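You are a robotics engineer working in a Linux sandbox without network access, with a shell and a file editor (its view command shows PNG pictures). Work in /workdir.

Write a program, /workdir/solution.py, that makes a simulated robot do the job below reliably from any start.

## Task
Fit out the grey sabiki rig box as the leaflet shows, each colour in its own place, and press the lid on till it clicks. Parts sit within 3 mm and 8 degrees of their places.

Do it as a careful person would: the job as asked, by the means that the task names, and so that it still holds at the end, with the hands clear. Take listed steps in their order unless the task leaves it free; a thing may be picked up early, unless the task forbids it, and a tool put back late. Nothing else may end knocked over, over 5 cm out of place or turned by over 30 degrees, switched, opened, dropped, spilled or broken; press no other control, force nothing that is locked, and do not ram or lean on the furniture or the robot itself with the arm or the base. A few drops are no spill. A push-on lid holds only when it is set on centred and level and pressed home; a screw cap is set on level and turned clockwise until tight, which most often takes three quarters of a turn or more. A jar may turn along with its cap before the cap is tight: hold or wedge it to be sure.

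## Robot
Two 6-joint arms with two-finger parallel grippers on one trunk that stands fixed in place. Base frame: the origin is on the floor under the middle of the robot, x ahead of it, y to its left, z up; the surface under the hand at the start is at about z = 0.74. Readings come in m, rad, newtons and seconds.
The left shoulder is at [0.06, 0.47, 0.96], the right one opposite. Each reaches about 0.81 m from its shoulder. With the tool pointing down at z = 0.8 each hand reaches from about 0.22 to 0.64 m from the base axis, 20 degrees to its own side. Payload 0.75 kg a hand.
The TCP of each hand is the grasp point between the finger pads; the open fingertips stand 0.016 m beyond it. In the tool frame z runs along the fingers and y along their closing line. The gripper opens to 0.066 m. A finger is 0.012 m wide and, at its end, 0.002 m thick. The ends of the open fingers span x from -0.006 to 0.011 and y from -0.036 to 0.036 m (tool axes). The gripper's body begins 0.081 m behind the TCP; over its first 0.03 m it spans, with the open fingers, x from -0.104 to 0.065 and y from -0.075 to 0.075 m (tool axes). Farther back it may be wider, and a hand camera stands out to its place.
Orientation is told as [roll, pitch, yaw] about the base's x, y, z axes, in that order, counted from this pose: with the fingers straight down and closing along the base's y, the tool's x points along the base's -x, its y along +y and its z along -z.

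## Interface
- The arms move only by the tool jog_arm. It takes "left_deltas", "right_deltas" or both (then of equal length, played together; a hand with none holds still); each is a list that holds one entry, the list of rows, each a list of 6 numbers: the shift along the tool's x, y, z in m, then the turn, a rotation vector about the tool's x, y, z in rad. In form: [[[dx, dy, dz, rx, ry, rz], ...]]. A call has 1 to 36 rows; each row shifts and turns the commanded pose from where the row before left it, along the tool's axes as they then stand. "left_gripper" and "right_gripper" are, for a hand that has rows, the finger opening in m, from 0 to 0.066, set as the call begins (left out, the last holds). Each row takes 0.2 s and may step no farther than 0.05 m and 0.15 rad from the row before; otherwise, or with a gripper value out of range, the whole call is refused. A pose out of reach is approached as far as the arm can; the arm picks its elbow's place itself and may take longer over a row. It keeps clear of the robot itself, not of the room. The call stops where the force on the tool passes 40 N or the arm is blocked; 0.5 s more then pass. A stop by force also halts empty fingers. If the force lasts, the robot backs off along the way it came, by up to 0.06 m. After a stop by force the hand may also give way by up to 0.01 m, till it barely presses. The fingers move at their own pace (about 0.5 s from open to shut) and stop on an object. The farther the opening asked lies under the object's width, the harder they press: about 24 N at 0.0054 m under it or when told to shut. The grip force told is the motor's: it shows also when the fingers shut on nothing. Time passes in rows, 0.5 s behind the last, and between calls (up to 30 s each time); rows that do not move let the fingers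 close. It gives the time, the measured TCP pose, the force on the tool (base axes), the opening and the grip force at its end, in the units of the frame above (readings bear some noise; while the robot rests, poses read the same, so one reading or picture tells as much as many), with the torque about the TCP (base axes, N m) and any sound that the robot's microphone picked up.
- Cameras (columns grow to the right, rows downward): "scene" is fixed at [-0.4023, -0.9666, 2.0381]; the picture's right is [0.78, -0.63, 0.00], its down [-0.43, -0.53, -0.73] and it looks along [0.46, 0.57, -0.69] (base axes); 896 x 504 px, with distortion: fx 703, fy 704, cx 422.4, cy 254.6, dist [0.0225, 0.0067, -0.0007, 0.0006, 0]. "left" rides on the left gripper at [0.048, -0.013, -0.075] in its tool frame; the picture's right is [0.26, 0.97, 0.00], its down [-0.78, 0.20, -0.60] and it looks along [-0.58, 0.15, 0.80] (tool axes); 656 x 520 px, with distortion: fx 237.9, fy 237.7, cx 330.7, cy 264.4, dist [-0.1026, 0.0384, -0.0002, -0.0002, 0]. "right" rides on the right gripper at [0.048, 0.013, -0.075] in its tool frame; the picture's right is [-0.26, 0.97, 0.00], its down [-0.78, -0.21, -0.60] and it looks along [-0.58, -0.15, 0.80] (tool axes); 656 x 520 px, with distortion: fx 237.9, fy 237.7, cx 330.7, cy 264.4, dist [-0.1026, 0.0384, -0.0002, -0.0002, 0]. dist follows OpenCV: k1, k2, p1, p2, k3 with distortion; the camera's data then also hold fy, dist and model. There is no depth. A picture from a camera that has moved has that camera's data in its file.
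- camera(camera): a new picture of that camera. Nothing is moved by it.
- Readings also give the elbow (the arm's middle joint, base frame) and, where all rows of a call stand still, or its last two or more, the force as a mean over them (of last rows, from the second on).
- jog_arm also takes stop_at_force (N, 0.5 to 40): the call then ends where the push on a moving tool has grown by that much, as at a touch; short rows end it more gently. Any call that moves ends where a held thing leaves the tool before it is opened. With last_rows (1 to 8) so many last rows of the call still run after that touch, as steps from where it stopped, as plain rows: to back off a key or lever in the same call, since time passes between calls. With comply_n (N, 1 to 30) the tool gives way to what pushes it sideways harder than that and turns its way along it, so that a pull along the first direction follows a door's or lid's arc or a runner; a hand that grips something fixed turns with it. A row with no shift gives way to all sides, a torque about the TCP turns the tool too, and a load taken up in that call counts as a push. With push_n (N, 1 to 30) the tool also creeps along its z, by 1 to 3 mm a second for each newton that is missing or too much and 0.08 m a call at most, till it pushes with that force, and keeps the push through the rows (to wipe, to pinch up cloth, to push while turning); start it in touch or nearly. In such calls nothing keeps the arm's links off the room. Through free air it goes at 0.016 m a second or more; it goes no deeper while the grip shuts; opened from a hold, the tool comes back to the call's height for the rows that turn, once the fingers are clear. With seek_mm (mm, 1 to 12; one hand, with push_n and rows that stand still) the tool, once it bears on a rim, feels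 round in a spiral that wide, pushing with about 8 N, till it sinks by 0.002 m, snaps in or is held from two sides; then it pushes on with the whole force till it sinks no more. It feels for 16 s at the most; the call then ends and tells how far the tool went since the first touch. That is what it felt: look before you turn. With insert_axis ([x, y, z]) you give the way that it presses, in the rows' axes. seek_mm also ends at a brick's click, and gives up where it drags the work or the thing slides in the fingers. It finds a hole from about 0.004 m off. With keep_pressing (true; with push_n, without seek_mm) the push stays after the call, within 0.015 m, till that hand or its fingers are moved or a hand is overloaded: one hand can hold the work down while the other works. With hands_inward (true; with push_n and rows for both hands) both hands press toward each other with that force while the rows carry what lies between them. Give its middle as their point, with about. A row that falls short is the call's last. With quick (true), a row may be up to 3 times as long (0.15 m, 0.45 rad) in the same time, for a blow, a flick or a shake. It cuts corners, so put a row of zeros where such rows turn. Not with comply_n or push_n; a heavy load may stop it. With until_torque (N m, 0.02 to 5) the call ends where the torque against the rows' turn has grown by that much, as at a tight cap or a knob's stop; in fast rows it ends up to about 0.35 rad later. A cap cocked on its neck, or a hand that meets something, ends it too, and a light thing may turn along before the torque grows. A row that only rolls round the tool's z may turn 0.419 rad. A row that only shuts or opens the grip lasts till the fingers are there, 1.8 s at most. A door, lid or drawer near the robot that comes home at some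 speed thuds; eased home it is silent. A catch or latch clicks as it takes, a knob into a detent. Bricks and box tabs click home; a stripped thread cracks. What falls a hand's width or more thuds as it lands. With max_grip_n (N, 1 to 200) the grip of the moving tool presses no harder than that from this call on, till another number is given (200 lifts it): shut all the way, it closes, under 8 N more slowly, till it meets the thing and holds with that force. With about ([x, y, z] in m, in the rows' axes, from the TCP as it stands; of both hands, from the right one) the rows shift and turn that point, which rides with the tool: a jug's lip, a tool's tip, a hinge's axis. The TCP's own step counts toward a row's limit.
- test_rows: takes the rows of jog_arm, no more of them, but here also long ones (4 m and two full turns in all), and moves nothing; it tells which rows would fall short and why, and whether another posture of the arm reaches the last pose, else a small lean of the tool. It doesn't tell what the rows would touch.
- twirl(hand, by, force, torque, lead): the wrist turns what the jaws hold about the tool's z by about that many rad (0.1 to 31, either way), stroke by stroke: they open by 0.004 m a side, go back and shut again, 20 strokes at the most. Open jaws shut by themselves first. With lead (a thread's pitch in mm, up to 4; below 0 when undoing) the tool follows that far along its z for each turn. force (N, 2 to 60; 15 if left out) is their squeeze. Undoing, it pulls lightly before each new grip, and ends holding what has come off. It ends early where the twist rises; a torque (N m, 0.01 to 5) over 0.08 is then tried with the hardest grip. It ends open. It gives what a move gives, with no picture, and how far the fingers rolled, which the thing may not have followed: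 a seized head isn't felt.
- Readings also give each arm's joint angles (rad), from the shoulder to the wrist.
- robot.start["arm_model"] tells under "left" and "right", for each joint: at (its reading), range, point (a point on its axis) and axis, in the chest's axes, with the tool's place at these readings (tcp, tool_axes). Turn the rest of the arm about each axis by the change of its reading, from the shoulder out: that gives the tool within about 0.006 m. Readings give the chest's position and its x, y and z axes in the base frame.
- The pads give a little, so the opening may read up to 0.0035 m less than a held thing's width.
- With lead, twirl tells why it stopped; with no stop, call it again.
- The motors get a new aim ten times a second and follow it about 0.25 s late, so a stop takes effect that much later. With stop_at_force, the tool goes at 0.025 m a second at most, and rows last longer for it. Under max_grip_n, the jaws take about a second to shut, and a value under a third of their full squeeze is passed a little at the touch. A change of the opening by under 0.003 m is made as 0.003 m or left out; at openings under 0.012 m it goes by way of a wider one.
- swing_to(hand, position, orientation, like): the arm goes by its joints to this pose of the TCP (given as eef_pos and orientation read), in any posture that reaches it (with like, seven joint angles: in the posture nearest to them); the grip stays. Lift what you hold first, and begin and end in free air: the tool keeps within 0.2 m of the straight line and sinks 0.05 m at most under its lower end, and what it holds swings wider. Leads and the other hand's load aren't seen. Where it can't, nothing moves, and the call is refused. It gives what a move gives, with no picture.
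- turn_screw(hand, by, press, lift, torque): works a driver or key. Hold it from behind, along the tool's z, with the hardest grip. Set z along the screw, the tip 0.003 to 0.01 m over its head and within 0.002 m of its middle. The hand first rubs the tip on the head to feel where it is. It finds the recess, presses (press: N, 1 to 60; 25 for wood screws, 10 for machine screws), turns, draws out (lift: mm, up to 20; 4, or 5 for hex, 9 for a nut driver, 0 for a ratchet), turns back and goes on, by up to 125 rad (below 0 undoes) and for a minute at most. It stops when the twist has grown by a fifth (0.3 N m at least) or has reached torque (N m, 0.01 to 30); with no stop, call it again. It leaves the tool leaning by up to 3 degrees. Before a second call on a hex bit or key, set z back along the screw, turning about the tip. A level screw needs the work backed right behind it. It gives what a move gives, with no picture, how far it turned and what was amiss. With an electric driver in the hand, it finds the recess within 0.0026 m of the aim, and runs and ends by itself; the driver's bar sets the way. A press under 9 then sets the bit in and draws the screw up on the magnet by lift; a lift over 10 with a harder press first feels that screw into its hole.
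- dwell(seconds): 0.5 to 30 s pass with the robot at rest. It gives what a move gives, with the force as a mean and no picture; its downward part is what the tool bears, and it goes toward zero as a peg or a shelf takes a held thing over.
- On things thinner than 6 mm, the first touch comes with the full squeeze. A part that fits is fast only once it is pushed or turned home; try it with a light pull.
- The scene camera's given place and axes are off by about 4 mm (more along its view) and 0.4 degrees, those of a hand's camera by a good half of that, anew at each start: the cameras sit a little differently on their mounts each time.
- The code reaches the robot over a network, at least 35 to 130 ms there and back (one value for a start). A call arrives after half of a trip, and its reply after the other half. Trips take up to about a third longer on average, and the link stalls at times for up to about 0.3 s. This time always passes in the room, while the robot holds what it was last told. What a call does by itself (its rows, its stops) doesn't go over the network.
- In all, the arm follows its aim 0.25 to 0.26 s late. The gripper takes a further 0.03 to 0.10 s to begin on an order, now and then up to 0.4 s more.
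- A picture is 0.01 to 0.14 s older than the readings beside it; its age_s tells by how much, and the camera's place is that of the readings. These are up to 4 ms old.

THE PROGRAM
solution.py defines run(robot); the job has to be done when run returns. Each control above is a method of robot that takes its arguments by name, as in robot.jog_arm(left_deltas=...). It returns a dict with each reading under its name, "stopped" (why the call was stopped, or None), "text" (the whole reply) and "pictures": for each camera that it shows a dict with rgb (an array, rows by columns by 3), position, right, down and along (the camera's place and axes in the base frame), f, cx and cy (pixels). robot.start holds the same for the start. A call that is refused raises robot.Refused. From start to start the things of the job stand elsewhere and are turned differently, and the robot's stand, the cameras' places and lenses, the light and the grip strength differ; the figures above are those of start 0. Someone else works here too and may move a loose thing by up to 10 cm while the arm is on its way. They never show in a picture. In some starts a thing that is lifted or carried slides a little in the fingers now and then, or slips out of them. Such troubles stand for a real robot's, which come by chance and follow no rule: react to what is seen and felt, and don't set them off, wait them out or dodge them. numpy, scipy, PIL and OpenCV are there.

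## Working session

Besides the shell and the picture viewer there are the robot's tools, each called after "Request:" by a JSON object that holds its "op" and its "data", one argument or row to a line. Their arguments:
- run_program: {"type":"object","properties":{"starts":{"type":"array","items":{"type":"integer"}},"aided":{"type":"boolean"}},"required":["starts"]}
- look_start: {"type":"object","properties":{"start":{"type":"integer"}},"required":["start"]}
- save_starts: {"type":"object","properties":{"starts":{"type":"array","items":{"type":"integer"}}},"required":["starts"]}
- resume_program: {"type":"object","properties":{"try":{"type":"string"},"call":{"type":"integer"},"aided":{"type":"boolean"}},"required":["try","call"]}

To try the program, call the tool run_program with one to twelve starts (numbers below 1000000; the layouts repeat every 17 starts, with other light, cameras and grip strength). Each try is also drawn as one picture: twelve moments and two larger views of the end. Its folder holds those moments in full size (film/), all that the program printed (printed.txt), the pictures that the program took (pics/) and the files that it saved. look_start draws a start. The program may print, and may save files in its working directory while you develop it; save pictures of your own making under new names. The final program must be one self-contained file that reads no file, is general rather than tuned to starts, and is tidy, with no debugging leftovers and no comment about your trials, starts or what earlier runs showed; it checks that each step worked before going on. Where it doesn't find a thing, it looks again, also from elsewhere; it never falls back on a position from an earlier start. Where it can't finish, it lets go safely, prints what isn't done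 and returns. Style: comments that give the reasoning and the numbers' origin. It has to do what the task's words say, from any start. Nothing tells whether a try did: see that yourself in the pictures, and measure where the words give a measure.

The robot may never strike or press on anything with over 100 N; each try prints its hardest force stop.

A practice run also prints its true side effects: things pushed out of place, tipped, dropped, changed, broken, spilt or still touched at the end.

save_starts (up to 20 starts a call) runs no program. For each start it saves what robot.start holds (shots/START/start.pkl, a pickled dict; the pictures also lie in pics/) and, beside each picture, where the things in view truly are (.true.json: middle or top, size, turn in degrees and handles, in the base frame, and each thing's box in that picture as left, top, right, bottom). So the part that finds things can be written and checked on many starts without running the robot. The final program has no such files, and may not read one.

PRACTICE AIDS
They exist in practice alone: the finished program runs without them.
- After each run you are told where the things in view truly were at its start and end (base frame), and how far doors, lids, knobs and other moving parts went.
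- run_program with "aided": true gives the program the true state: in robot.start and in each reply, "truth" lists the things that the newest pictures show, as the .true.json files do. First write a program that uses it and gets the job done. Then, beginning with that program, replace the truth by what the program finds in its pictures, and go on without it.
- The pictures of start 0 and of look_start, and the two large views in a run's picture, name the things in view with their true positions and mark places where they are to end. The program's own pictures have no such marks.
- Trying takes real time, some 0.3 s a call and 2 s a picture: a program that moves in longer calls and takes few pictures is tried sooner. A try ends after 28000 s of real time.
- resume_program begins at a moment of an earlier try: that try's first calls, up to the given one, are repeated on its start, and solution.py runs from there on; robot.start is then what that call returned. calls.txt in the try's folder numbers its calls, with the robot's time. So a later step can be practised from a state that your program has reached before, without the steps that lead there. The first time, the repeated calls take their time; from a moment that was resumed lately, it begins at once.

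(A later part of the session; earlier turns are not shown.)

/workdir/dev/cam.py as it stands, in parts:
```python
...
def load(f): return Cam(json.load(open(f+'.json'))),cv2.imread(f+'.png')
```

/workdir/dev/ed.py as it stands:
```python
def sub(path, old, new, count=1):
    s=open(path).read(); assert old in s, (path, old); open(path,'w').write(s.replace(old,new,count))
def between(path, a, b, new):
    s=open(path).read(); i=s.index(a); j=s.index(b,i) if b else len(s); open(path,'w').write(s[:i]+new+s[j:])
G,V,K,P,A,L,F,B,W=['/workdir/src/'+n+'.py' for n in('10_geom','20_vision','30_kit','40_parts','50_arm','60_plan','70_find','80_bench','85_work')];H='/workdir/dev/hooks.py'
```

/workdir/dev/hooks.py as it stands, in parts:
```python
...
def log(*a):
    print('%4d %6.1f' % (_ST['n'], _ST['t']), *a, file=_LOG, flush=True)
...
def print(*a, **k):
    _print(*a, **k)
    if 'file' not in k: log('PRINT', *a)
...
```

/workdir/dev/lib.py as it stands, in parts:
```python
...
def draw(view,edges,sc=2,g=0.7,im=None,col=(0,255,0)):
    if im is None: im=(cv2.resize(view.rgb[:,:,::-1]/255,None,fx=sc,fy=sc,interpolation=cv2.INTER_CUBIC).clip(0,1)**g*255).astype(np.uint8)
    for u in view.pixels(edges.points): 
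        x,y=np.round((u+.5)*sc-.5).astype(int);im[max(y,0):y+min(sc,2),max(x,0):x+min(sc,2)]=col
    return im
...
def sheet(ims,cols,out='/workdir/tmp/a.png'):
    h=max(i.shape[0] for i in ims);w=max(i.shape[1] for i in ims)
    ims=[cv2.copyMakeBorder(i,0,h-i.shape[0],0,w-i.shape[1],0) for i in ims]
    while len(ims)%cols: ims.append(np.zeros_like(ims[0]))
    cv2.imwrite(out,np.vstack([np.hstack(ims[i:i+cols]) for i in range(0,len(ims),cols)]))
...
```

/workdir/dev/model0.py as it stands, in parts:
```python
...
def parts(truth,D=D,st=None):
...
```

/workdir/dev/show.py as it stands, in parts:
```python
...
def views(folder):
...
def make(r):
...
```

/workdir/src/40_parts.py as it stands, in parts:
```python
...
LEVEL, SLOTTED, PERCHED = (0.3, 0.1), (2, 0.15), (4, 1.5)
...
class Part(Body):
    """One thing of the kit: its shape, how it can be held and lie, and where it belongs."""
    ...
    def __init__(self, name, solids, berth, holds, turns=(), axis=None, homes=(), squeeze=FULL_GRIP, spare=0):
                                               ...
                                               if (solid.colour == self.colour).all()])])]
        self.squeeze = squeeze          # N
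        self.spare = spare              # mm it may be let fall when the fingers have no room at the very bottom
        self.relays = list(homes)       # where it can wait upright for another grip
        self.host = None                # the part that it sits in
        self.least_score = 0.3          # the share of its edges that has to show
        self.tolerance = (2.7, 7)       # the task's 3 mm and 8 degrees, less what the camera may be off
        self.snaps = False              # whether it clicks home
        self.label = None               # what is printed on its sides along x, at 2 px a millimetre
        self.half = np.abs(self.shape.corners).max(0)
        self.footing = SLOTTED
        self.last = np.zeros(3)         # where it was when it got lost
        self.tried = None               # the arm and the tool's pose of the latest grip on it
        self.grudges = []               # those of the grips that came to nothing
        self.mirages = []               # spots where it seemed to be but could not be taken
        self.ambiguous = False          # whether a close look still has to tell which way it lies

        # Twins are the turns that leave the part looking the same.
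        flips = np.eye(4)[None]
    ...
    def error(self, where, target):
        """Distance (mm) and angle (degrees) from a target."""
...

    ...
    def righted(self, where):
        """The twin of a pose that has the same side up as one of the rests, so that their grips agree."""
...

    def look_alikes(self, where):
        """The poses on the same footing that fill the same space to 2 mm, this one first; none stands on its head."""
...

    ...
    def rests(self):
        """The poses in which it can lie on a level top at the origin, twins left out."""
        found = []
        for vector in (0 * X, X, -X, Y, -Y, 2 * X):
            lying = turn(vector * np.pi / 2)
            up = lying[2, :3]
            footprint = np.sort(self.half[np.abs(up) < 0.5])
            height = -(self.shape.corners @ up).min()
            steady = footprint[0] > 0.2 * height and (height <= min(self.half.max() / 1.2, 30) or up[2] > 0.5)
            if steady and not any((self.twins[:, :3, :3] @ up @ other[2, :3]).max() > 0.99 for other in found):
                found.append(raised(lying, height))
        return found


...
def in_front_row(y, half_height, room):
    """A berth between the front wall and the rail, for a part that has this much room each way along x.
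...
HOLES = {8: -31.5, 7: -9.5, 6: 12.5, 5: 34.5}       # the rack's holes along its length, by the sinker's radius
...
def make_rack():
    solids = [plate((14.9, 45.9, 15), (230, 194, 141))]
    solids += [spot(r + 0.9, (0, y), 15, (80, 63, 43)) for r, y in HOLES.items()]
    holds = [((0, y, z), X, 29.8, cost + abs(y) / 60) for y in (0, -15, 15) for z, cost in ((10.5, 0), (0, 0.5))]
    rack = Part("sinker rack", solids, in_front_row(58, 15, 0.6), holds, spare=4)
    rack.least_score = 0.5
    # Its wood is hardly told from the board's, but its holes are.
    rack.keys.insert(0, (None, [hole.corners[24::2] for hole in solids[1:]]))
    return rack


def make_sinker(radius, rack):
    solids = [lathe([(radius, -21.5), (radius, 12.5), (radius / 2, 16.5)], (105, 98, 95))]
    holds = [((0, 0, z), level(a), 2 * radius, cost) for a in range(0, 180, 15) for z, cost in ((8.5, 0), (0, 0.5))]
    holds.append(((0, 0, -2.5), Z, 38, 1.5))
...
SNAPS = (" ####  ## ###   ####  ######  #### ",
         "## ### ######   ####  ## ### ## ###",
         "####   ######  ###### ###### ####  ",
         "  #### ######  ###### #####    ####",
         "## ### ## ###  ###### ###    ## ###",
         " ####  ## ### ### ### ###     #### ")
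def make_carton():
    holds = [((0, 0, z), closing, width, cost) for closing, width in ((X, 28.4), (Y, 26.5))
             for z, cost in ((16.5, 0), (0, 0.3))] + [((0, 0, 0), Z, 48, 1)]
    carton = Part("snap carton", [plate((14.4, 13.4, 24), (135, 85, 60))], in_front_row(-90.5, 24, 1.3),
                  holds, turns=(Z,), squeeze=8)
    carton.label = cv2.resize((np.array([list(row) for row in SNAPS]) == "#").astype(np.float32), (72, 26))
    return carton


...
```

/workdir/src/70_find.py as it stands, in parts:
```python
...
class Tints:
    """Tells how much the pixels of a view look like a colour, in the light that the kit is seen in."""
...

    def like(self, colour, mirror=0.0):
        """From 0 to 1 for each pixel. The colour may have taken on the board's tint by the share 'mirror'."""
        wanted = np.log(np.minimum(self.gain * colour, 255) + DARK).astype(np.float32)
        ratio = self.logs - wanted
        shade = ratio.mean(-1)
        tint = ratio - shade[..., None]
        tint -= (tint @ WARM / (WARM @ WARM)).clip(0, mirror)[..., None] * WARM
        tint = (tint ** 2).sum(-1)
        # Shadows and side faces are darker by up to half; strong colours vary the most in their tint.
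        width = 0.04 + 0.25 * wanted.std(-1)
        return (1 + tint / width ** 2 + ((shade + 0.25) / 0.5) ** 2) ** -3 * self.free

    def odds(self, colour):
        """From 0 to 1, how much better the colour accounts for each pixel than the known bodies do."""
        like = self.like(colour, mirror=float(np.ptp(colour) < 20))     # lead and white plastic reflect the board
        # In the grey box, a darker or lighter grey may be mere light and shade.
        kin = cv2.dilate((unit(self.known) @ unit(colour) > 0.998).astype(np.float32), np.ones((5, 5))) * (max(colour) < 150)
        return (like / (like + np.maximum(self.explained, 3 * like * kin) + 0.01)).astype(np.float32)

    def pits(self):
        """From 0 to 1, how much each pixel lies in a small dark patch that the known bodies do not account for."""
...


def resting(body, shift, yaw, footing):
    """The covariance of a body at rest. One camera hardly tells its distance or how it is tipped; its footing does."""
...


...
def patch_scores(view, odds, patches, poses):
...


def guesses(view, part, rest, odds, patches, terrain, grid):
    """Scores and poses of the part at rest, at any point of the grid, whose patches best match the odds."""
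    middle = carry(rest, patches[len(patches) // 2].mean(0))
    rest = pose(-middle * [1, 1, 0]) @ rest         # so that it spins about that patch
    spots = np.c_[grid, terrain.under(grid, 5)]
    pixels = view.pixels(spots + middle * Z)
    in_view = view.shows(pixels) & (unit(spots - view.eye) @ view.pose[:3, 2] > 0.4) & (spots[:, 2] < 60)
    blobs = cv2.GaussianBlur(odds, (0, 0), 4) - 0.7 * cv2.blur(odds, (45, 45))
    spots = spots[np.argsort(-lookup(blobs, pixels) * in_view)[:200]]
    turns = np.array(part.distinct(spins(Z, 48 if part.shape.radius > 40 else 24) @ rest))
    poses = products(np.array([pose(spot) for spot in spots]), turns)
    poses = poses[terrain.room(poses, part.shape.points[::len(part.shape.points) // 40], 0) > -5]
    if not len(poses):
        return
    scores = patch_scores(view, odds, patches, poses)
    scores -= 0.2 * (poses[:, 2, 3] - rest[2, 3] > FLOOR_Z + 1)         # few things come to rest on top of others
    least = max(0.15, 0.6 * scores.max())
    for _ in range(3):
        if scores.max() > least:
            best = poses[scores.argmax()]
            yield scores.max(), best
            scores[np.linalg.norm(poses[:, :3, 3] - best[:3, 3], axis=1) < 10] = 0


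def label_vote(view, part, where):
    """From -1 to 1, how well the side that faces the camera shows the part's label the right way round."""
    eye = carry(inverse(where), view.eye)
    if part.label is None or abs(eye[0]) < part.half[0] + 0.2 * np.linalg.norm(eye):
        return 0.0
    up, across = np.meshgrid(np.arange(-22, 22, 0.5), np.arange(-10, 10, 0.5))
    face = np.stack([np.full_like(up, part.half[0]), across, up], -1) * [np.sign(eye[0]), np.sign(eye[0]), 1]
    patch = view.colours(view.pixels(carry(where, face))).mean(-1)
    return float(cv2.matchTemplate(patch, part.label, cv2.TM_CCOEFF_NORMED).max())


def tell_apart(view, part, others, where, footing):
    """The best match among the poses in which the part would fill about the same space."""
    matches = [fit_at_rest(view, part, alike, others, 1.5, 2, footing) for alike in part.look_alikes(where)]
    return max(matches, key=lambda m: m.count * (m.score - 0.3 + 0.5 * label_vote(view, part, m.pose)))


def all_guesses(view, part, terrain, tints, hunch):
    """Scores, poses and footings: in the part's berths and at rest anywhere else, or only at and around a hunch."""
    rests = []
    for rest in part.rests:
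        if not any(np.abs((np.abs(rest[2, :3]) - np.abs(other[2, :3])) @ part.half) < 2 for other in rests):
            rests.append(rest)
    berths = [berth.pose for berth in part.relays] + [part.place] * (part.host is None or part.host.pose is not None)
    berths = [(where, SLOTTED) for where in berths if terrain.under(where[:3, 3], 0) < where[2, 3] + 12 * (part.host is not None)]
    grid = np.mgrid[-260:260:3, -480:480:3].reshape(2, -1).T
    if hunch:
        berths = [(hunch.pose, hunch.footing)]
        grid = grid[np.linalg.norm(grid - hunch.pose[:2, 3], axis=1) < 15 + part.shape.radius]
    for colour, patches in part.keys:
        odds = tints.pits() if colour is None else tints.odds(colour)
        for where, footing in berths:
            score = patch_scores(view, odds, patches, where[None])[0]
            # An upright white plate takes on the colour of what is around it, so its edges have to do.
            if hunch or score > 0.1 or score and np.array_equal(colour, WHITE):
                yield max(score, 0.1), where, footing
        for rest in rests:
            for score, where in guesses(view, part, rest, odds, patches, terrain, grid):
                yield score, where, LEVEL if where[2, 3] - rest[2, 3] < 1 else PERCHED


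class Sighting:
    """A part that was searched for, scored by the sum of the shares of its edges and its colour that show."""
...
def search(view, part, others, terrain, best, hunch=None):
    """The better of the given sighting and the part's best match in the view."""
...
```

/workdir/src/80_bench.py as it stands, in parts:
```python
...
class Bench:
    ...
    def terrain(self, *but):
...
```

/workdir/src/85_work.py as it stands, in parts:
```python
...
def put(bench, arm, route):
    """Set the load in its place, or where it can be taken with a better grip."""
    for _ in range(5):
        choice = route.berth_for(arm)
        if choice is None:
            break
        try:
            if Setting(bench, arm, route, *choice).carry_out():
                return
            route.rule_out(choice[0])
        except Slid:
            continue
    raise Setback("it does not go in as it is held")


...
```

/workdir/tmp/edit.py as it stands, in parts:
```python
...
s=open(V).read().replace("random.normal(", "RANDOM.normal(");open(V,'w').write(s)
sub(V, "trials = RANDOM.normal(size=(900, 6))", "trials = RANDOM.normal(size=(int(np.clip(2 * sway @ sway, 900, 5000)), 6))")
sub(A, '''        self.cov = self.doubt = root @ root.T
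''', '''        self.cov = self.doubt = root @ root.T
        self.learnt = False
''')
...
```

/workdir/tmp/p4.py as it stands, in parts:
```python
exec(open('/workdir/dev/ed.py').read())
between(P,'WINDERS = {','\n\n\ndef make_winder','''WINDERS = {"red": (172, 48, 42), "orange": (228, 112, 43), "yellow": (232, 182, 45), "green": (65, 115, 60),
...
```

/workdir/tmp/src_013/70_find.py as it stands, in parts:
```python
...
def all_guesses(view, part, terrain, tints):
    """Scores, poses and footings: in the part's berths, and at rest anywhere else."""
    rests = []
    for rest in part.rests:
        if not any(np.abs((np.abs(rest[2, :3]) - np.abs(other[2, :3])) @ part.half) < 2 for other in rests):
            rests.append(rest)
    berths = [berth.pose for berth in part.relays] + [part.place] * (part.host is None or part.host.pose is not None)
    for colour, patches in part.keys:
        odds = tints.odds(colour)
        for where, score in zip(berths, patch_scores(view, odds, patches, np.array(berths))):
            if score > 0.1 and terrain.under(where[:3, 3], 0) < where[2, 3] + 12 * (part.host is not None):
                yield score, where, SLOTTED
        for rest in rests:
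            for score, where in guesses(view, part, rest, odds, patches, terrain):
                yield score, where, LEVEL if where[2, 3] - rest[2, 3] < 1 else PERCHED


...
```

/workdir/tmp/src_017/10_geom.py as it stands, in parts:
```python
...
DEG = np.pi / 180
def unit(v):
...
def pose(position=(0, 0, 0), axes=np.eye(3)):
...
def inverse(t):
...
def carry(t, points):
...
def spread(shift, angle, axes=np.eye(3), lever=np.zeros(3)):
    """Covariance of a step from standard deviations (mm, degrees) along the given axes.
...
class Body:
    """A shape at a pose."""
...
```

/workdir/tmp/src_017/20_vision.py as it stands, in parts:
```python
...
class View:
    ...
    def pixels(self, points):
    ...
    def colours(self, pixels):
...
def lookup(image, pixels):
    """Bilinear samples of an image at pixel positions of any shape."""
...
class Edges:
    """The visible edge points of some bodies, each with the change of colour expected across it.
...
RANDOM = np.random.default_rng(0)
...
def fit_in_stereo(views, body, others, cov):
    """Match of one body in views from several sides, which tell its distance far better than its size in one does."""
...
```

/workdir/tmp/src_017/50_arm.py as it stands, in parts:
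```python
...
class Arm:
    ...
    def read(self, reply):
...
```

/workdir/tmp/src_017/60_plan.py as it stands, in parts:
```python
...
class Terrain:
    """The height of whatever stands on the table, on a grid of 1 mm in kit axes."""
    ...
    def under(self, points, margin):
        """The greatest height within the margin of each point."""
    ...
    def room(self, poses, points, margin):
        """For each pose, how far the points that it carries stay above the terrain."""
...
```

View /workdir/tmp/a.png

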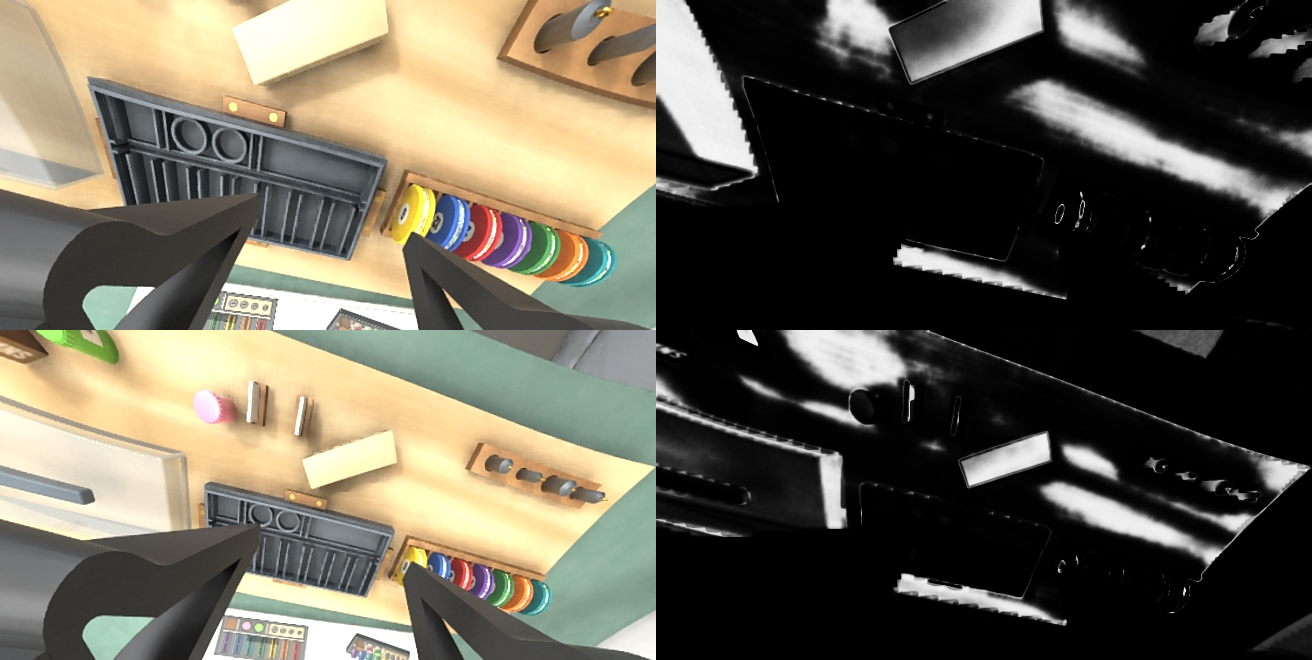

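```bash
cd /workdir && rm -rf tmp/src_018 && cp -r src tmp/src_018 && cat > tmp/p5.py <<'EOF'
exec(open('/workdir/dev/ed.py').read())
# labels
sub(P,"""        self.label = None               # what is printed on its sides along x, at 2 px a millimetre
        self.half = np.abs(self.shape.corners).max(0)
""","""        self.labels = []                # what tells its sides apart: a face's pose and its picture, 2 px a millimetre
        self.half = np.abs(self.shape.corners).max(0)
        self.tallest = min(self.half.max() / 1.2, 30)       # how high its middle can be with it other than upright
""")
sub(P,"(height <= min(self.half.max() / 1.2, 30) or up[2] > 0.5)","(height <= self.tallest or up[2] > 0.5)")
sub(P,"""    holds = [((0, y, z), X, 29.8, cost + abs(y) / 60) for y in (0, -15, 15) for z, cost in ((10.5, 0), (0, 0.5))]
    rack = Part("sinker rack", solids, in_front_row(58, 15, 0.6), holds, spare=4)
    rack.least_score = 0.5
    # Its wood is hardly told from the board's, but its holes are.
    rack.keys.insert(0, (None, [hole.corners[24::2] for hole in solids[1:]]))
""","""    holds = [((0, y, z), X, 29.8, cost + abs(y) / 60) for y in (0, -15, 15) for z, cost in ((10.5, 0), (0, 0.5))]
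    holds += [((0, y, 0), Z, 30, 0.5) for y in (-20.5, 1.5, 23.5)]      # between the holes
    rack = Part("sinker rack", solids, in_front_row(58, 15, 0.6), holds, spare=4)
    rack.least_score = 0.5
    rack.tallest = 46       # too long to be held by its ends, it gets off its side only by way of standing on one
    # Its wood is hardly told from the board's, but its holes are.
    rack.keys.insert(0, (None, [hole.corners[24::2] for hole in solids[1:]]))
    across, along = np.mgrid[-11:11:0.5, -43:43:0.5]
    wood = np.all([np.hypot(across, along - y) > r for r, y in HOLES.items()], 0)
    rack.labels = [(pose(15 * Z, np.c_[Y, -X, Z]), wood.astype(np.float32))]
""")
sub(P,"""    carton.label = cv2.resize((np.array([list(row) for row in SNAPS]) == "#").astype(np.float32), (72, 26))
""","""    word = cv2.resize((np.array([list(row) for row in SNAPS]) == "#").astype(np.float32), (72, 26))
    carton.labels = [(pose(14.4 * side * X, np.c_[Z, -side * Y, side * X]), word) for side in (-1, 1)]
""")
between(F,"def label_vote","def tell_apart",'''def label_vote(view, part, where):
    """From -1 to 1, how well the side that faces the camera shows the part's label the right way round."""
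    for face, label in part.labels:
        if unit(carry(inverse(where @ face), view.eye))[2] > 0.2:
            up, right = np.meshgrid(*(np.arange(-size / 4 - 3.5, size / 4 + 3.5, 0.5) for size in label.shape), indexing="ij")
            points = carry(where @ face, np.stack([right, -up, 0 * up], -1))
            patch = view.colours(view.pixels(points)).mean(-1)
            return float(cv2.matchTemplate(patch, label, cv2.TM_CCOEFF_NORMED).max())
    return 0.0


''')
sub(F,"""    spots = np.c_[grid, terrain.under(grid, 5)]
""","""    if np.median(np.ptp(patches[0], axis=0)) > 25:
        grid = grid[(grid % 6 < 3).all(1)]          # for a large patch, fewer spots go farther
    spots = np.c_[grid, terrain.under(grid, 5)]
""")
sub(F,"""    def like(self, colour, mirror=0.0):""","""    def like(self, colour, mirror=0.0):""")
sub(F,'''    def odds(self, colour):
        """From 0 to 1, how much better the colour accounts for each pixel than the known bodies do."""
''','''    def odds(self, colour):
        """From 0 to 1, how much better the colour (None for holes) accounts for each pixel than the known bodies do."""
        if colour is None:
            return self.pits()
''')
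sub(F,"odds = tints.pits() if colour is None else tints.odds(colour)","odds = tints.odds(colour)")
open(F,'a').write('''

def shaken(poses, copies, shift, angle):
    """Each pose, and copies of it that are shifted and turned at random by about so many mm and degrees."""
    steps = RANDOM.normal(size=(len(poses), copies, 6)) * np.repeat([shift, angle * DEG], 3)
    steps[:, 0] = 0
    result, steps = np.repeat(poses, copies, 0), steps.reshape(-1, 6)
    result[:, :3, 3] += steps[:, :3]
    result[:, :3, :3] = Rotation.from_rotvec(steps[:, 3:]).as_matrix() @ result[:, :3, :3]
    return result


def locate(views, part, others, terrain, hunch):
    """Find a part near a hunch, however it is tipped, in views from several sides.

    Poses that touch the terrain are shaken and sifted by the part's outline; its edges then decide among the best.
    """
    maps = [(view, tints.odds(colour), patches) for view in views for tints in [Tints(view, others)]
            for colour, patches in part.keys]
    points = part.shape.points[::len(part.shape.points) // 120 + 1]

    def outline(poses):
        return np.mean([patch_scores(*entry, poses) for entry in maps], 0)

    def sifted(poses):
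        afloat = (np.abs(terrain.room(poses, points, 0)) - 1.5).clip(0)
        return poses[np.argsort(0.03 * afloat - outline(poses))]

    alikes = np.array(part.look_alikes(hunch.pose))
    poses = np.concatenate([shaken(alikes, 4000 // len(alikes), 10, angle) for angle in (15, 90)])
    poses[:, 2, 3] -= terrain.room(poses, points, 0)
    for shift in (5, 3, 2, 1.2):
        poses = shaken(sifted(poses)[:120], 16, shift, shift / part.shape.radius / DEG * 1.5)
    tipped = []
    for where in sifted(poses)[:400]:
        if len(tipped) < 3 and all(np.greater(part.error(where, other), (6, 20)).any() for other in tipped):
            tipped.append(where)

    def rated(where, footing):
        body = Body(part.shape, where)
        cov = spread(3, 8) if footing == PERCHED else resting(body, 2, 3, footing)
        match = fit_in_stereo(views, body, others, cov)
        label = np.mean([label_vote(view, part, match.pose) for view in views])
        afloat = max(abs(terrain.room(match.pose[None], points, 0)[0]) - 3, 0) if footing == PERCHED else 0
        # The more freedom a pose has, the better it matches by chance.
        merit = match.score + 0.5 * label - 0.08 * (footing == PERCHED) - 0.02 * afloat
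        return merit * min(match.count / 100, 1), Sighting(match.pose, footing, match.score + outline(match.pose[None])[0])

    trials = [(where, hunch.footing) for where in alikes]
    trials += [(alike, PERCHED) for where in tipped for alike in part.look_alikes(where)]
    results = list(itertools.starmap(rated, trials))
    locate.results = results
    return max(results, key=lambda result: result[0])[1]
''')
EOF
python3 tmp/p5.py && cat > tmp/t11.py <<'EOF'
# t11 run start part views hunchview : locate from the sighting in the first view
import sys;A=sys.argv;sys.argv=A[:1]
exec(open('/workdir/dev/show.py').read())
V=views(f'/workdir/runs/{A[1]}_start{A[2]}');vs=[make(V[n]) for n in map(int,A[4].split(','))];v=vs[0]
p=[q for q in v.parts if q.name==A[3]][0];others=v.fix+[q for q in v.parts if q.pose is not None and q is not p];ter=Terrain(others)
t=time.time();h=search(v,p,others,ter,Sighting(score=.5));print('hunch %.2f'%h.score,h.pose[:3,3].round(1),h.pose[:3,2].round(2),h.pose[:3,1].round(2),h.footing,'%.1fs'%(time.time()-t))
t=time.time();s=locate(vs,p,others,ter,h)
for m,r in sorted(locate.results,key=lambda x:-x[0])[:int(A[5]) if len(A)>5 else 4]: print('  %.2f %.2f'%(m,r.score),r.pose[:3,3].round(1),r.pose[:3,2].round(2),r.pose[:3,1].round(2),r.footing)
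print('%.1fs'%(time.time()-t));ims=[]
for v in vs:
    E=Edges(v,[Body(p.shape,s.pose)],others);im=draw(v,E,3);c=(v.pixels(s.pose[:3,3])*3).astype(int).clip(220);ims.append(im[c[1]-220:c[1]+220,c[0]-220:c[0]+220])
sheet(ims,3,A[6] if len(A)>6 else '/workdir/tmp/a.png')
EOF
for x in "018 7" "018 13" "018 5"; do set -- $x; python3 - $1 $2 <<'EOF'
import sys,pickle,numpy as np
R=pickle.load(open(f'/workdir/runs/{sys.argv[1]}_start{sys.argv[2]}/rec.pkl','rb'))['looks']
lo,hi={'7':(28,60),'13':(86,112),'5':(282,296)}[sys.argv[2]]
print(sys.argv[2],' '.join(f"{r['n']}:{tuple(r['pose'][:3,3].round().astype(int).tolist())}".replace(' ','') for r in R if lo<=r['n']<=hi))
EOF
done; python3 tmp/t9.py 018 1 "sinker rack" 33 | head -1
```

```text
7 31:(-77,40,226) 33:(-168,10,297) 35:(-103,29,225) 37:(-167,9,299) 39:(-100,200,295) 41:(-69,39,241) 44:(-128,-229,301) 46:(-70,-170,242) 49:(-79,250,227) 51:(-59,379,295) 54:(-51,-381,291) 56:(-164,26,216) 58:(-191,11,294)
13 89:(-76,48,230) 91:(-167,10,296) 93:(-69,41,238) 95:(-99,201,295) 97:(-80,250,227) 100:(-68,-170,240) 102:(-130,-230,295) 105:(-59,382,295) 108:(-51,-378,292) 110:(-236,80,171) 112:(-216,9,291)
5 284:(-77,-52,223) 288:(2,-11,156) 291:(-142,-51,214) 295:(13,-62,185)
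33 outline 0.65 [-83.   71.5  15. ] [0. 0. 1.] [0. 1. 0.] (0.3, 0.1) edges 0.79/396
```

```bash
cd /workdir && (python3 tmp/t11.py 018 7 "sinker rack" 31,33,39 4 tmp/a1.png; python3 tmp/t11.py 018 13 "14 mm sinker" 89,91,95 4 tmp/a2.png) & (cd /workdir; python3 tmp/t11.py 018 5 "pink bead tube" 284,291,295 4 tmp/a3.png > tmp/o3; python3 tmp/t11.py 018 11 "sinker rack" 35,33,37 4 tmp/a4.png >> tmp/o3); wait; cat /workdir/tmp/o3; cd /workdir; python3 -c "
import cv2,numpy as np
I=[cv2.imread(f'tmp/a{i}.png') for i in (1,2,3)];w=max(i.shape[1] for i in I)
cv2.imwrite('tmp/a.png',cv2.resize(np.vstack([cv2.copyMakeBorder(i,0,0,0,w-i.shape[1],0) for i in I]),None,fx=.8,fy=.8,interpolation=cv2.INTER_AREA))"
```

```text
hunch 1.12 [-65.   79.5   7. ] [-0.98 -0.19  0.  ] [ 0. -0.  1.] (0.3, 0.1) 0.8s
  0.51 1.01 [-64.9  79.7   7. ] [-0.98 -0.19 -0.  ] [-0. -0.  1.] (0.3, 0.1)
  0.39 1.02 [-68.1  78.2  14.3] [-0.62 -0.02 -0.78] [-0.78  0.09  0.62] (4, 1.5)
  0.39 1.02 [-64.6  78.5  19.1] [0.51 0.03 0.86] [ 0.84  0.2  -0.51] (4, 1.5)
  0.36 0.80 [-59.8  80.6   7. ] [0.98 0.2  0.  ] [-0. -0.  1.] (0.3, 0.1)
1.6s
hunch 1.13 [-27.2 -50.6  41. ] [0.99 0.02 0.14] [-0.14 -0.01  0.99] (4, 1.5) 1.1s
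  0.70 1.64 [-25.8 -50.4  37.3] [ 0.66 -0.01  0.75] [-0.72 -0.29  0.63] (4, 1.5)
  0.69 1.62 [-25.8 -50.5  37.3] [ 0.66 -0.    0.75] [-0.75  0.08  0.66] (4, 1.5)
  0.68 1.62 [-25.8 -50.5  37.4] [ 0.66 -0.    0.75] [-0.7   0.35  0.62] (4, 1.5)
  0.65 1.58 [-25.2 -50.3  36.8] [-0.66 -0.   -0.75] [ 0.73 -0.23 -0.64] (4, 1.5)
2.0sTraceback (most recent call last):
  File "/workdir/tmp/t11.py", line 6, in <module>
    t=time.time();h=search(v,p,others,ter,Sighting(score=.5));print('hunch %.2f'%h.score,h.pose[:3,3].round(1),h.pose[:3,2].round(2),h.pose[:3,1].round(2),h.footing,'%.1fs'%(time.time()-t))
                                                                                         ~~~~~~^^^^^^
TypeError: 'NoneType' object is not subscriptable
Traceback (most recent call last):
  File "/workdir/tmp/t11.py", line 6, in <module>
    t=time.time();h=search(v,p,others,ter,Sighting(score=.5));print('hunch %.2f'%h.score,h.pose[:3,3].round(1),h.pose[:3,2].round(2),h.pose[:3,1].round(2),h.footing,'%.1fs'%(time.time()-t))
                                                                                         ~~~~~~^^^^^^
TypeError: 'NoneType' object is not subscriptable
[ WARN:0@0.008] global loadsave.cpp:275 findDecoder imread_('tmp/a1.png'): can't open/read file: check file path/integrity
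Traceback (most recent call last):
  File "<string>", line 3, in <module>
    I=[cv2.imread(f'tmp/a{i}.png') for i in (1,2,3)];w=max(i.shape[1] for i in I)
                                                       ~~~^^^^^^^^^^^^^^^^^^^^^^^
  File "<string>", line 3, in <genexpr>
    I=[cv2.imread(f'tmp/a{i}.png') for i in (1,2,3)];w=max(i.shape[1] for i in I)
                                                           ^^^^^^^
AttributeError: 'NoneType' object has no attribute 'shape'
```

View /workdir/tmp/a.png

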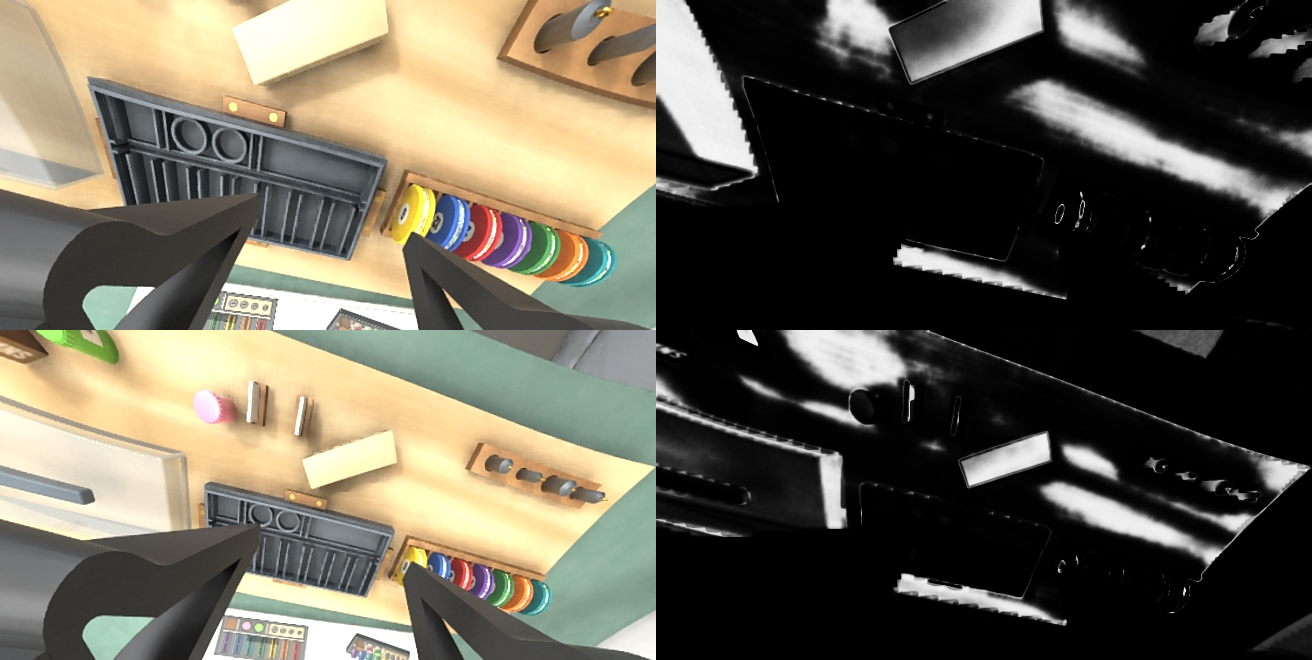

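```bash
cd /workdir && python3 tmp/t9.py 018 11 "sinker rack" 35 | cut -c1-120;  python3 tmp/t9.py 018 7 "sinker rack" 31,33 | cut -c1-120; python3 dev/show.py 018 7 31,33 1 0,0,656,330 plain; cp tmp/a.png tmp/b.png; python3 dev/show.py 018 13 89,91 2 160,0,488,200 plain; python3 -c "
import cv2,numpy as np
cv2.imwrite('tmp/a.png',np.vstack([cv2.imread('tmp/b.png'),cv2.imread('tmp/a.png')]))"
```

```text
35 outline 0.43 [-98.2  49.8  15. ] [0. 0. 1.] [ 0.5  -0.87  0.  ] (0.3, 0.1) edges 0.14/261
35 outline 0.40 [-104.2   58.8   15. ] [0. 0. 1.] [ 0.5  -0.87  0.  ] (0.3, 0.1) edges 0.14/252
35 outline 0.33 [-110.2   67.8   15. ] [0. 0. 1.] [ 0.5  -0.87  0.  ] (0.3, 0.1) edges 0.11/258
35 outline 0.49 [-133.9    9.2   45.9] [ 0.79 -0.61  0.  ] [-0.  0.  1.] (0.3, 0.1) edges 0.36/80
35 outline 0.49 [-110.1   -9.2   45.9] [-0.79  0.61  0.  ] [ 0. -0.  1.] (0.3, 0.1) edges 0.19/153
35 outline 0.48 [-124.    14.9   45.9] [ 0.13 -0.99  0.  ] [-0.  0.  1.] (0.3, 0.1) edges 0.35/100
35 outline 0.65 [-89. 198.  15.] [0. 0. 1.] [0. 1. 0.] (0.3, 0.1) edges 0.09/227
35 outline 0.65 [-89. 210.  15.] [0. 0. 1.] [0. 1. 0.] (0.3, 0.1) edges 0.09/225
35 outline 0.64 [-95. 144.  15.] [0. 0. 1.] [0. 1. 0.] (0.3, 0.1) edges 0.09/246
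35 outline 0.62 [-101.   132.    45.9] [ 0.26 -0.97  0.  ] [-0.  0.  1.] (0.3, 0.1) edges 0.06/202
35 outline 0.59 [-95.  174.   45.9] [ 0. -1.  0.] [0. 0. 1.] (0.3, 0.1) edges 0.08/210
35 outline 0.59 [-95.  150.   45.9] [ 0. -1.  0.] [0. 0. 1.] (0.3, 0.1) edges 0.06/200
31 outline 0.37 [-73.6  49.6  15. ] [0. 0. 1.] [-0.99 -0.13  0.  ] (0.3, 0.1) edges 0.17/306
31 outline 0.33 [-79.6  25.6  15. ] [0. 0. 1.] [-0.99 -0.13  0.  ] (0.3, 0.1) edges 0.40/280
31 outline 0.33 [-70.8  11.9  15. ] [0. 0. 1.] [-0.26  0.97  0.  ] (0.3, 0.1) edges 0.18/312
31 outline 0.55 [-108.    19.5   45.9] [0.87 0.5  0.  ] [-0. -0.  1.] (0.3, 0.1) edges 0.19/189
31 outline 0.55 [-82.   34.5  45.9] [-0.87 -0.5   0.  ] [0. 0. 1.] (0.3, 0.1) edges 0.29/80
31 outline 0.53 [-64.8  15.1  45.9] [-0.61  0.79  0.  ] [ 0. -0.  1.] (0.3, 0.1) edges 0.25/228
31 outline 0.48 [-71.  36.  15.] [0. 0. 1.] [-0.99  0.13  0.  ] (0.3, 0.1) edges 0.15/308
31 outline 0.31 [79. 30. 15.] [0. 0. 1.] [-0.13  0.99  0.  ] (0.3, 0.1) edges 0.29/192
31 outline 0.29 [-41.  24.  19.] [0. 0. 1.] [ 0.97 -0.26  0.  ] (4, 1.5) edges 0.28/312
31 outline 0.54 [-59.   36.   45.9] [ 1. -0.  0.] [-0.  0.  1.] (0.3, 0.1) edges 0.29/113
31 outline 0.42 [-83.   30.   45.9] [0.97 0.26 0.  ] [-0. -0.  1.] (0.3, 0.1) edges 0.38/80
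31 outline 0.42 [-71.   36.   45.9] [ 0.87 -0.5   0.  ] [-0.  0.  1.] (0.3, 0.1) edges 0.20/80
33 outline 0.49 [-104.4   25.4   15. ] [0. 0. 1.] [0.99 0.13 0.  ] (0.3, 0.1) edges 0.44/233
33 outline 0.42 [-76.5  27.   15. ] [0. 0. 1.] [-1.  0.  0.] (0.3, 0.1) edges 0.55/245
33 outline 0.35 [-125.4   22.4   15. ] [0. 0. 1.] [0.99 0.13 0.  ] (0.3, 0.1) edges 0.28/237
33 outline 0.52 [-132.    16.5   45.9] [0.87 0.5  0.  ] [-0. -0.  1.] (0.3, 0.1) edges 0.19/106
33 outline 0.52 [-106.    31.5   45.9] [-0.87 -0.5   0.  ] [0. 0. 1.] (0.3, 0.1) edges 0.23/172
33 outline 0.45 [-133.5   27.9   45.9] [ 0.97 -0.26  0.  ] [-0.  0.  1.] (0.3, 0.1) edges 0.48/132
33 outline 0.25 [-31.5  58.   19. ] [0. 0. 1.] [0. 1. 0.] (2, 0.15) edges 0.37/218
33 outline 0.40 [-29.  18.  19.] [0. 0. 1.] [ 0.97 -0.26  0.  ] (4, 1.5) edges 0.30/198
33 outline 0.39 [-71.  18.  24.] [0. 0. 1.] [-0.92 -0.38  0.  ] (4, 1.5) edges 0.68/262
       [-0.1  0.   1. ] [-1.  -0.  -0.1] 0.68/230 88
       [-0.3  0.   0.9] [0.9 0.  0.3] 0.86/260 144
       [-0.  1. -0.] [-1.  -0.  -0.3] 0.95/119 77
       [ 0. -1.  0.] [-1.  -0.  -0.3] 0.95/133 87
       [-0.  1. -0.] [1.  0.  0.3] 0.95/122 79
       [ 0. -1. -0.] [1.  0.  0.3] 0.95/139 91
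33 outline 0.34 [73. 90. 15.] [0. 0. 1.] [-0.26  0.97  0.  ] (0.3, 0.1) edges 0.23/153
33 outline 0.55 [-77.   18.   45.9] [0.79 0.61 0.  ] [-0. -0.  1.] (0.3, 0.1) edges 0.36/107
33 outline 0.38 [-59.   36.   45.9] [-0.71 -0.71  0.  ] [0. 0. 1.] (0.3, 0.1) edges 0.20/161
33 outline 0.38 [ -65.  -108.    45.9] [ 0.71 -0.71  0.  ] [-0.  0.  1.] (0.3, 0.1) edges 0.06/120
```

View /workdir/tmp/a.png

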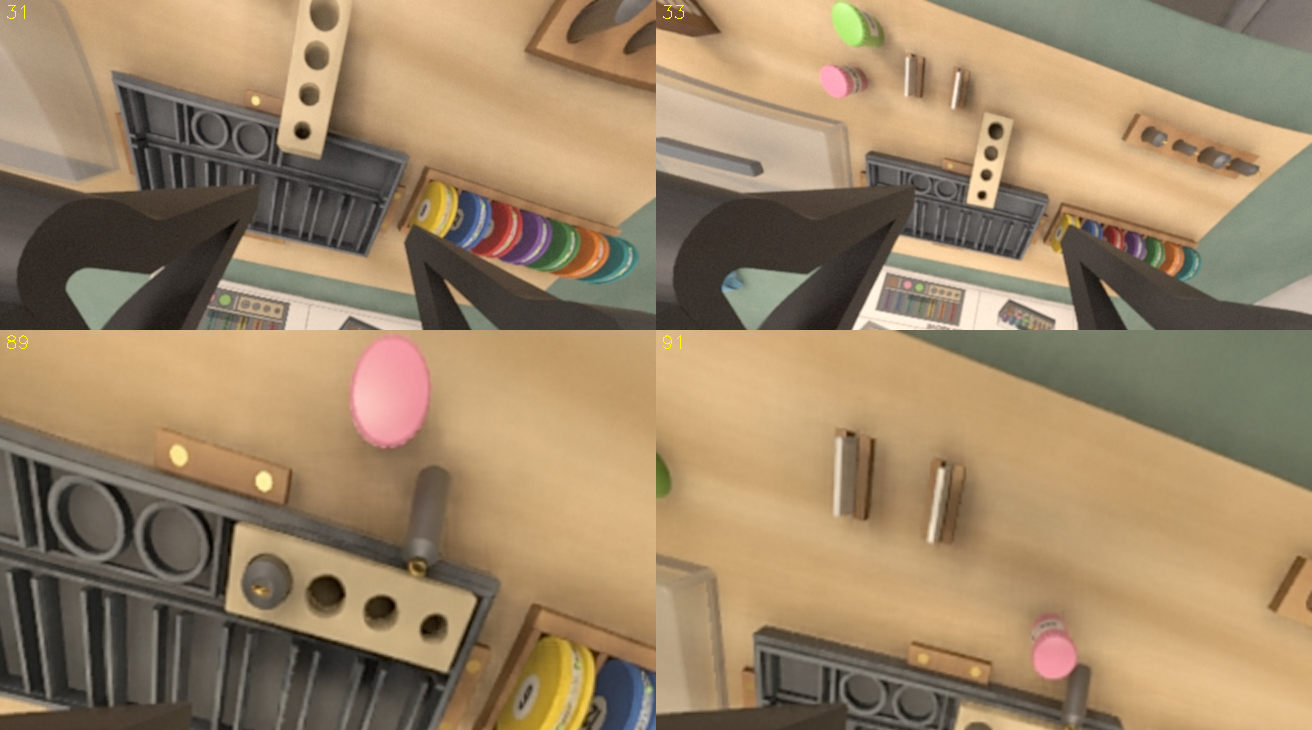

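```bash
cd /workdir && cat > tmp/p6.py <<'EOF'
exec(open('/workdir/dev/ed.py').read())
sub(F,"""    spots = spots[np.argsort(-lookup(blobs, pixels) * in_view)[:200]]
""","""    blobs -= 0.6 * cv2.dilate(blobs, np.ones((21, 21)))      # so that one bright streak does not take all the spots
    spots = spots[np.argsort(np.where(in_view, -lookup(blobs, pixels), 9))[:300]]
""")
sub(F,"""    for _ in range(3):
        if scores.max() > least:
            best = poses[scores.argmax()]
            yield scores.max(), best
            scores[np.linalg.norm(poses[:, :3, 3] - best[:3, 3], axis=1) < 10] = 0
""","""    for _ in range(5):
        if scores.max() > least:
            best = poses[scores.argmax()]
            yield scores.max(), best
            scores[np.linalg.norm(poses[:, :3, 3] - best[:3, 3], axis=1) < max(10, part.shape.radius / 2.5)] = 0
""")
sub(F,"""    def sifted(poses):
        afloat = (np.abs(terrain.room(poses, points, 0)) - 1.5).clip(0)
        return poses[np.argsort(0.03 * afloat - outline(poses))]
""","""    def unreal(poses):
        \"\"\"By how many mm, beyond 1.5, the poses lie inside something or hang in the air.\"\"\"
        sunk, afloat = -terrain.room(poses, points * (1 - 1.5 / part.half), 0), terrain.room(poses, points, 1.5) - 1.5
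        return np.maximum(sunk, afloat).clip(0)

    def sifted(poses):
        return poses[np.argsort(0.03 * unreal(poses) - outline(poses))]
""")
between(F,"        afloat = max(abs(terrain","        return merit","""        # The more freedom a pose has, the better it matches by chance; and few things come down on their heads.
        merit = match.score + 0.5 * label - 0.08 * (footing == PERCHED) + 0.05 * min(part.righted(match.pose)[2, 2], 0)
        merit -= 0.02 * unreal(match.pose[None])[0] * (footing != SLOTTED)
""")
EOF
python3 tmp/p6.py; (python3 tmp/t11.py 018 7 "sinker rack" 33,31,39 3 tmp/a1.png; python3 tmp/t11.py 018 13 "14 mm sinker" 89,91,95 3 tmp/a2.png) > tmp/o2 2>&1 & (cd /workdir; python3 tmp/t11.py 018 1 "sinker rack" 33,35,37 3 tmp/a3.png; python3 tmp/t11.py 018 11 "sinker rack" 35,33,37 3 tmp/a4.png) > tmp/o3 2>&1; wait; cat tmp/o2 tmp/o3 | cut -c1-150; cat dev/tfind.py
```

```text
hunch 1.19 [-83.3  26.6  15. ] [0. 0. 1.] [ 1.    0.02 -0.  ] (0.3, 0.1) 3.5s
  1.20 1.18 [-81.3  26.5  29. ] [-0.33  0.    0.94] [0.94 0.02 0.33] (4, 1.5)
  1.20 1.18 [-81.3  26.5  29. ] [-0.33  0.    0.94] [0.94 0.02 0.33] (4, 1.5)
  1.20 1.17 [-81.3  26.5  29. ] [-0.33  0.    0.94] [0.94 0.02 0.33] (4, 1.5)
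6.5s
hunch 1.12 [-65.   79.5   7. ] [-0.98 -0.19  0.  ] [ 0. -0.  1.] (0.3, 0.1) 1.0s
  0.40 1.04 [-64.   78.6  20.4] [0.54 0.04 0.84] [-0.84 -0.03  0.54] (4, 1.5)
  0.32 0.98 [-68.3  78.3  14.2] [-0.6  -0.04 -0.8 ] [ 0.59 -0.7  -0.4 ] (4, 1.5)
  0.14 0.86 [-69.5  77.8  14.6] [ 0.44 -0.02  0.9 ] [-0.63  0.71  0.32] (4, 1.5)
2.4s
hunch 1.42 [-83.6  70.4  14.9] [0.02 0.   1.  ] [ 0.  1. -0.] (0.3, 0.1) 1.4s
  1.21 1.33 [-83.7  70.2  14.8] [0.02 0.   1.  ] [-0.  1. -0.] (0.3, 0.1)
  1.17 1.37 [-83.7  70.2  14.3] [0.02 0.   1.  ] [-0.  1. -0.] (4, 1.5)
  1.16 1.37 [-82.8  70.2  14.4] [-0.04  0.    1.  ] [-0.  1. -0.] (4, 1.5)
5.8s
hunch 1.53 [-115.    36.1   14.8] [-0.85 -0.52 -0.03] [-0.52  0.85  0.  ] (0.3, 0.1) 3.1s
  0.73 0.94 [-115.4   36.    14.8] [-0.85 -0.52 -0.  ] [ 0.52 -0.85  0.  ] (0.3, 0.1)
  0.72 0.94 [-115.4   36.    14.8] [-0.85 -0.52 -0.  ] [-0.52  0.85 -0.  ] (0.3, 0.1)
  0.61 0.86 [-115.4   36.    14.7] [0.85 0.52 0.  ] [-0.52  0.85 -0.  ] (0.3, 0.1)
7.5s
# true and false scores of the search in the recorded survey views: tfind.py key run:start ...
import sys;ARGS=sys.argv[1:];sys.argv=['x']
exec(open('/workdir/dev/show.py').read())
def true_pose(p,st):
    if p.name=='lid': return pose((-25,-255,23)) if st%17!=14 else pose((-126,-279,23),rotation(Z*np.pi/2))
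    t={t['name']:t for t in truth(st%17)}[p.name];R=rotation(Z*(t['yaw']+90)*DEG)
    if t['tilt']>45: R=rotation(Z*t['yaw']*DEG)@rotation(X*np.pi/2)
    return p.righted(pose(np.array(t['centre'])*1000-origin(st),R))
def survey_views(run,st):
    V=views(f'/workdir/runs/{run}_start{st}')
    first=min([int(l.split()[0]) for l in open(f'/workdir/runs/{run}_start{st}/log.txt') if ' pick ' in l])
    for n in V:
        if n<=first and V[n]['score']>0.42:
            v=make(V[n]);last=make(V[max(m for m in V if m<=first)])
            for p,q in zip(v.parts,last.parts): p.pose=q.pose if p.homes else true_pose(p,st)
            yield n,v
if __name__=='__main__' and ARGS:
  for a in ARGS[1:]:
    run,st=a.split(':');st=int(st)
    for n,v in survey_views(run,st):
        for p in v.parts:
            if p.homes or ARGS[0] not in p.name: continue
            T=p.pose;others=v.fix+[q for q in v.parts if q is not p and (q.homes or q.name=='lid')]
            ter=Terrain(others);ti=Tints(v,others);vis=len(Edges(v,[p],others,shun=v.hand));out=[]
            for outline,where,footing in all_guesses(v,p,ter,ti,None):
                m=fit_at_rest(v,p,where,others,3,8,footing)
                d=np.linalg.norm(m.pose[:3,3]-T[:3,3])
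                if m.score+outline>0.6 or d<5: out.append('%s%.2f+%.2f/%d'%('T' if d<5 else 'f',outline,m.score,m.count))
            s=search(v,p,others,ter,Sighting())
            if out or vis>60: print(st,n,p.name[:6],'vis',vis,' '.join(out),'=>',s.pose is not None and '%.2f %s'%(s.score,'OK' if np.linalg.norm(s.pose[:3,3]-T[:3,3])<5 else 'FALSE'),flush=True)
```

```bash
cd /workdir && cat > tmp/t12.py <<'EOF'
import sys,re;A=sys.argv;sys.argv=A[:1]
exec(open('/workdir/dev/show.py').read())
for d in A[1:]:
    L=open(d+'/log.txt').read().split('\n');ns=[int(l.split()[0]) for l in L if '   review' in l]
    if not ns: continue
    V=views(d);vs=[make(V[n]) for n in sorted(n for n in V if n<=ns[0])[-3:]];v=vs[-1];out=[]
    for p in v.parts[:-1]:
        if p.pose is None: continue
        others=v.fix+[q for q in v.parts if q.pose is not None and q is not p];ter=Terrain(others)
        m=fit_in_stereo(vs,p,others,resting(p,1,2,SLOTTED))
        if m.score>.62: continue
        was=p.pose;s=locate(vs,p,others,ter,Sighting(p.pose,SLOTTED));R=locate.results
        best=max(r[0] for r in R if r[1].footing==PERCHED);e=p.error(s.pose,p.place)
        out.append('%s %.2f/%d m%.2f t%.2f s%.2f%s'%(p.name[:7],m.score,m.count,R[0][0],best,s.score,' !! %.1fmm %.0fdeg'%e if not np.less(e,p.tolerance).all() else ''))
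    print(d[-12:],' | '.join(out),flush=True)
EOF
(python3 tmp/t12.py runs/016_* > tmp/o2 2>&1 &  python3 tmp/t12.py runs/017_* > tmp/o3 2>&1; wait); cat tmp/o2 tmp/o3 | cut -c1-330
```

```text
017_start136 14 mm s 0.55/123 m0.55 t0.21 s0.85 | 12 mm s 0.50/84 m0.42 t0.31 s0.81 !! 2.8mm 2deg | 10 mm s 0.53/63 m0.34 t0.24 s0.73
017_start137 10 mm s 0.47/102 m0.47 t0.30 s0.90
017_start140 12 mm s 0.54/123 m0.54 t0.33 s1.01 | 10 mm s 0.51/101 m0.49 t0.22 s0.94 | green b 0.61/281 m0.61 t0.33 s1.21
017_start141 10 mm s 0.48/95 m0.45 t0.25 s0.94
017_start143 10 mm s 0.57/98 m0.56 t0.24 s0.99
017_start144 10 mm s 0.48/105 m0.47 t0.30 s0.96
017_start146 12 mm s 0.54/122 m0.53 t0.36 s1.01 | 10 mm s 0.45/95 m0.43 t0.29 s0.94
017_start148 10 mm s 0.58/93 m0.52 t0.27 s1.00 | snap ca 0.31/241 m0.33 t0.87 s1.13 !! 10.9mm 43deg | purple  0.59/717 m0.59 t0.52 s0.89
017_start150 16 mm s 0.59/155 m0.60 t0.24 s1.03 !! 3.0mm 1deg | 14 mm s 0.62/126 m0.62 t0.27 s1.04 !! 2.9mm 1deg | 12 mm s 0.57/112 m0.57 t0.21 s0.97 | 10 mm s 0.49/97 m0.46 t0.23 s0.85 | green b 0.61/283 m0.61 t0.16 s1.23
017_start152 12 mm s 0.60/109 m0.60 t0.33 s1.02 | 10 mm s 0.48/93 m0.45 t0.23 s0.86 | snap ca 0.57/231 m0.64 t0.22 s0.93
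```

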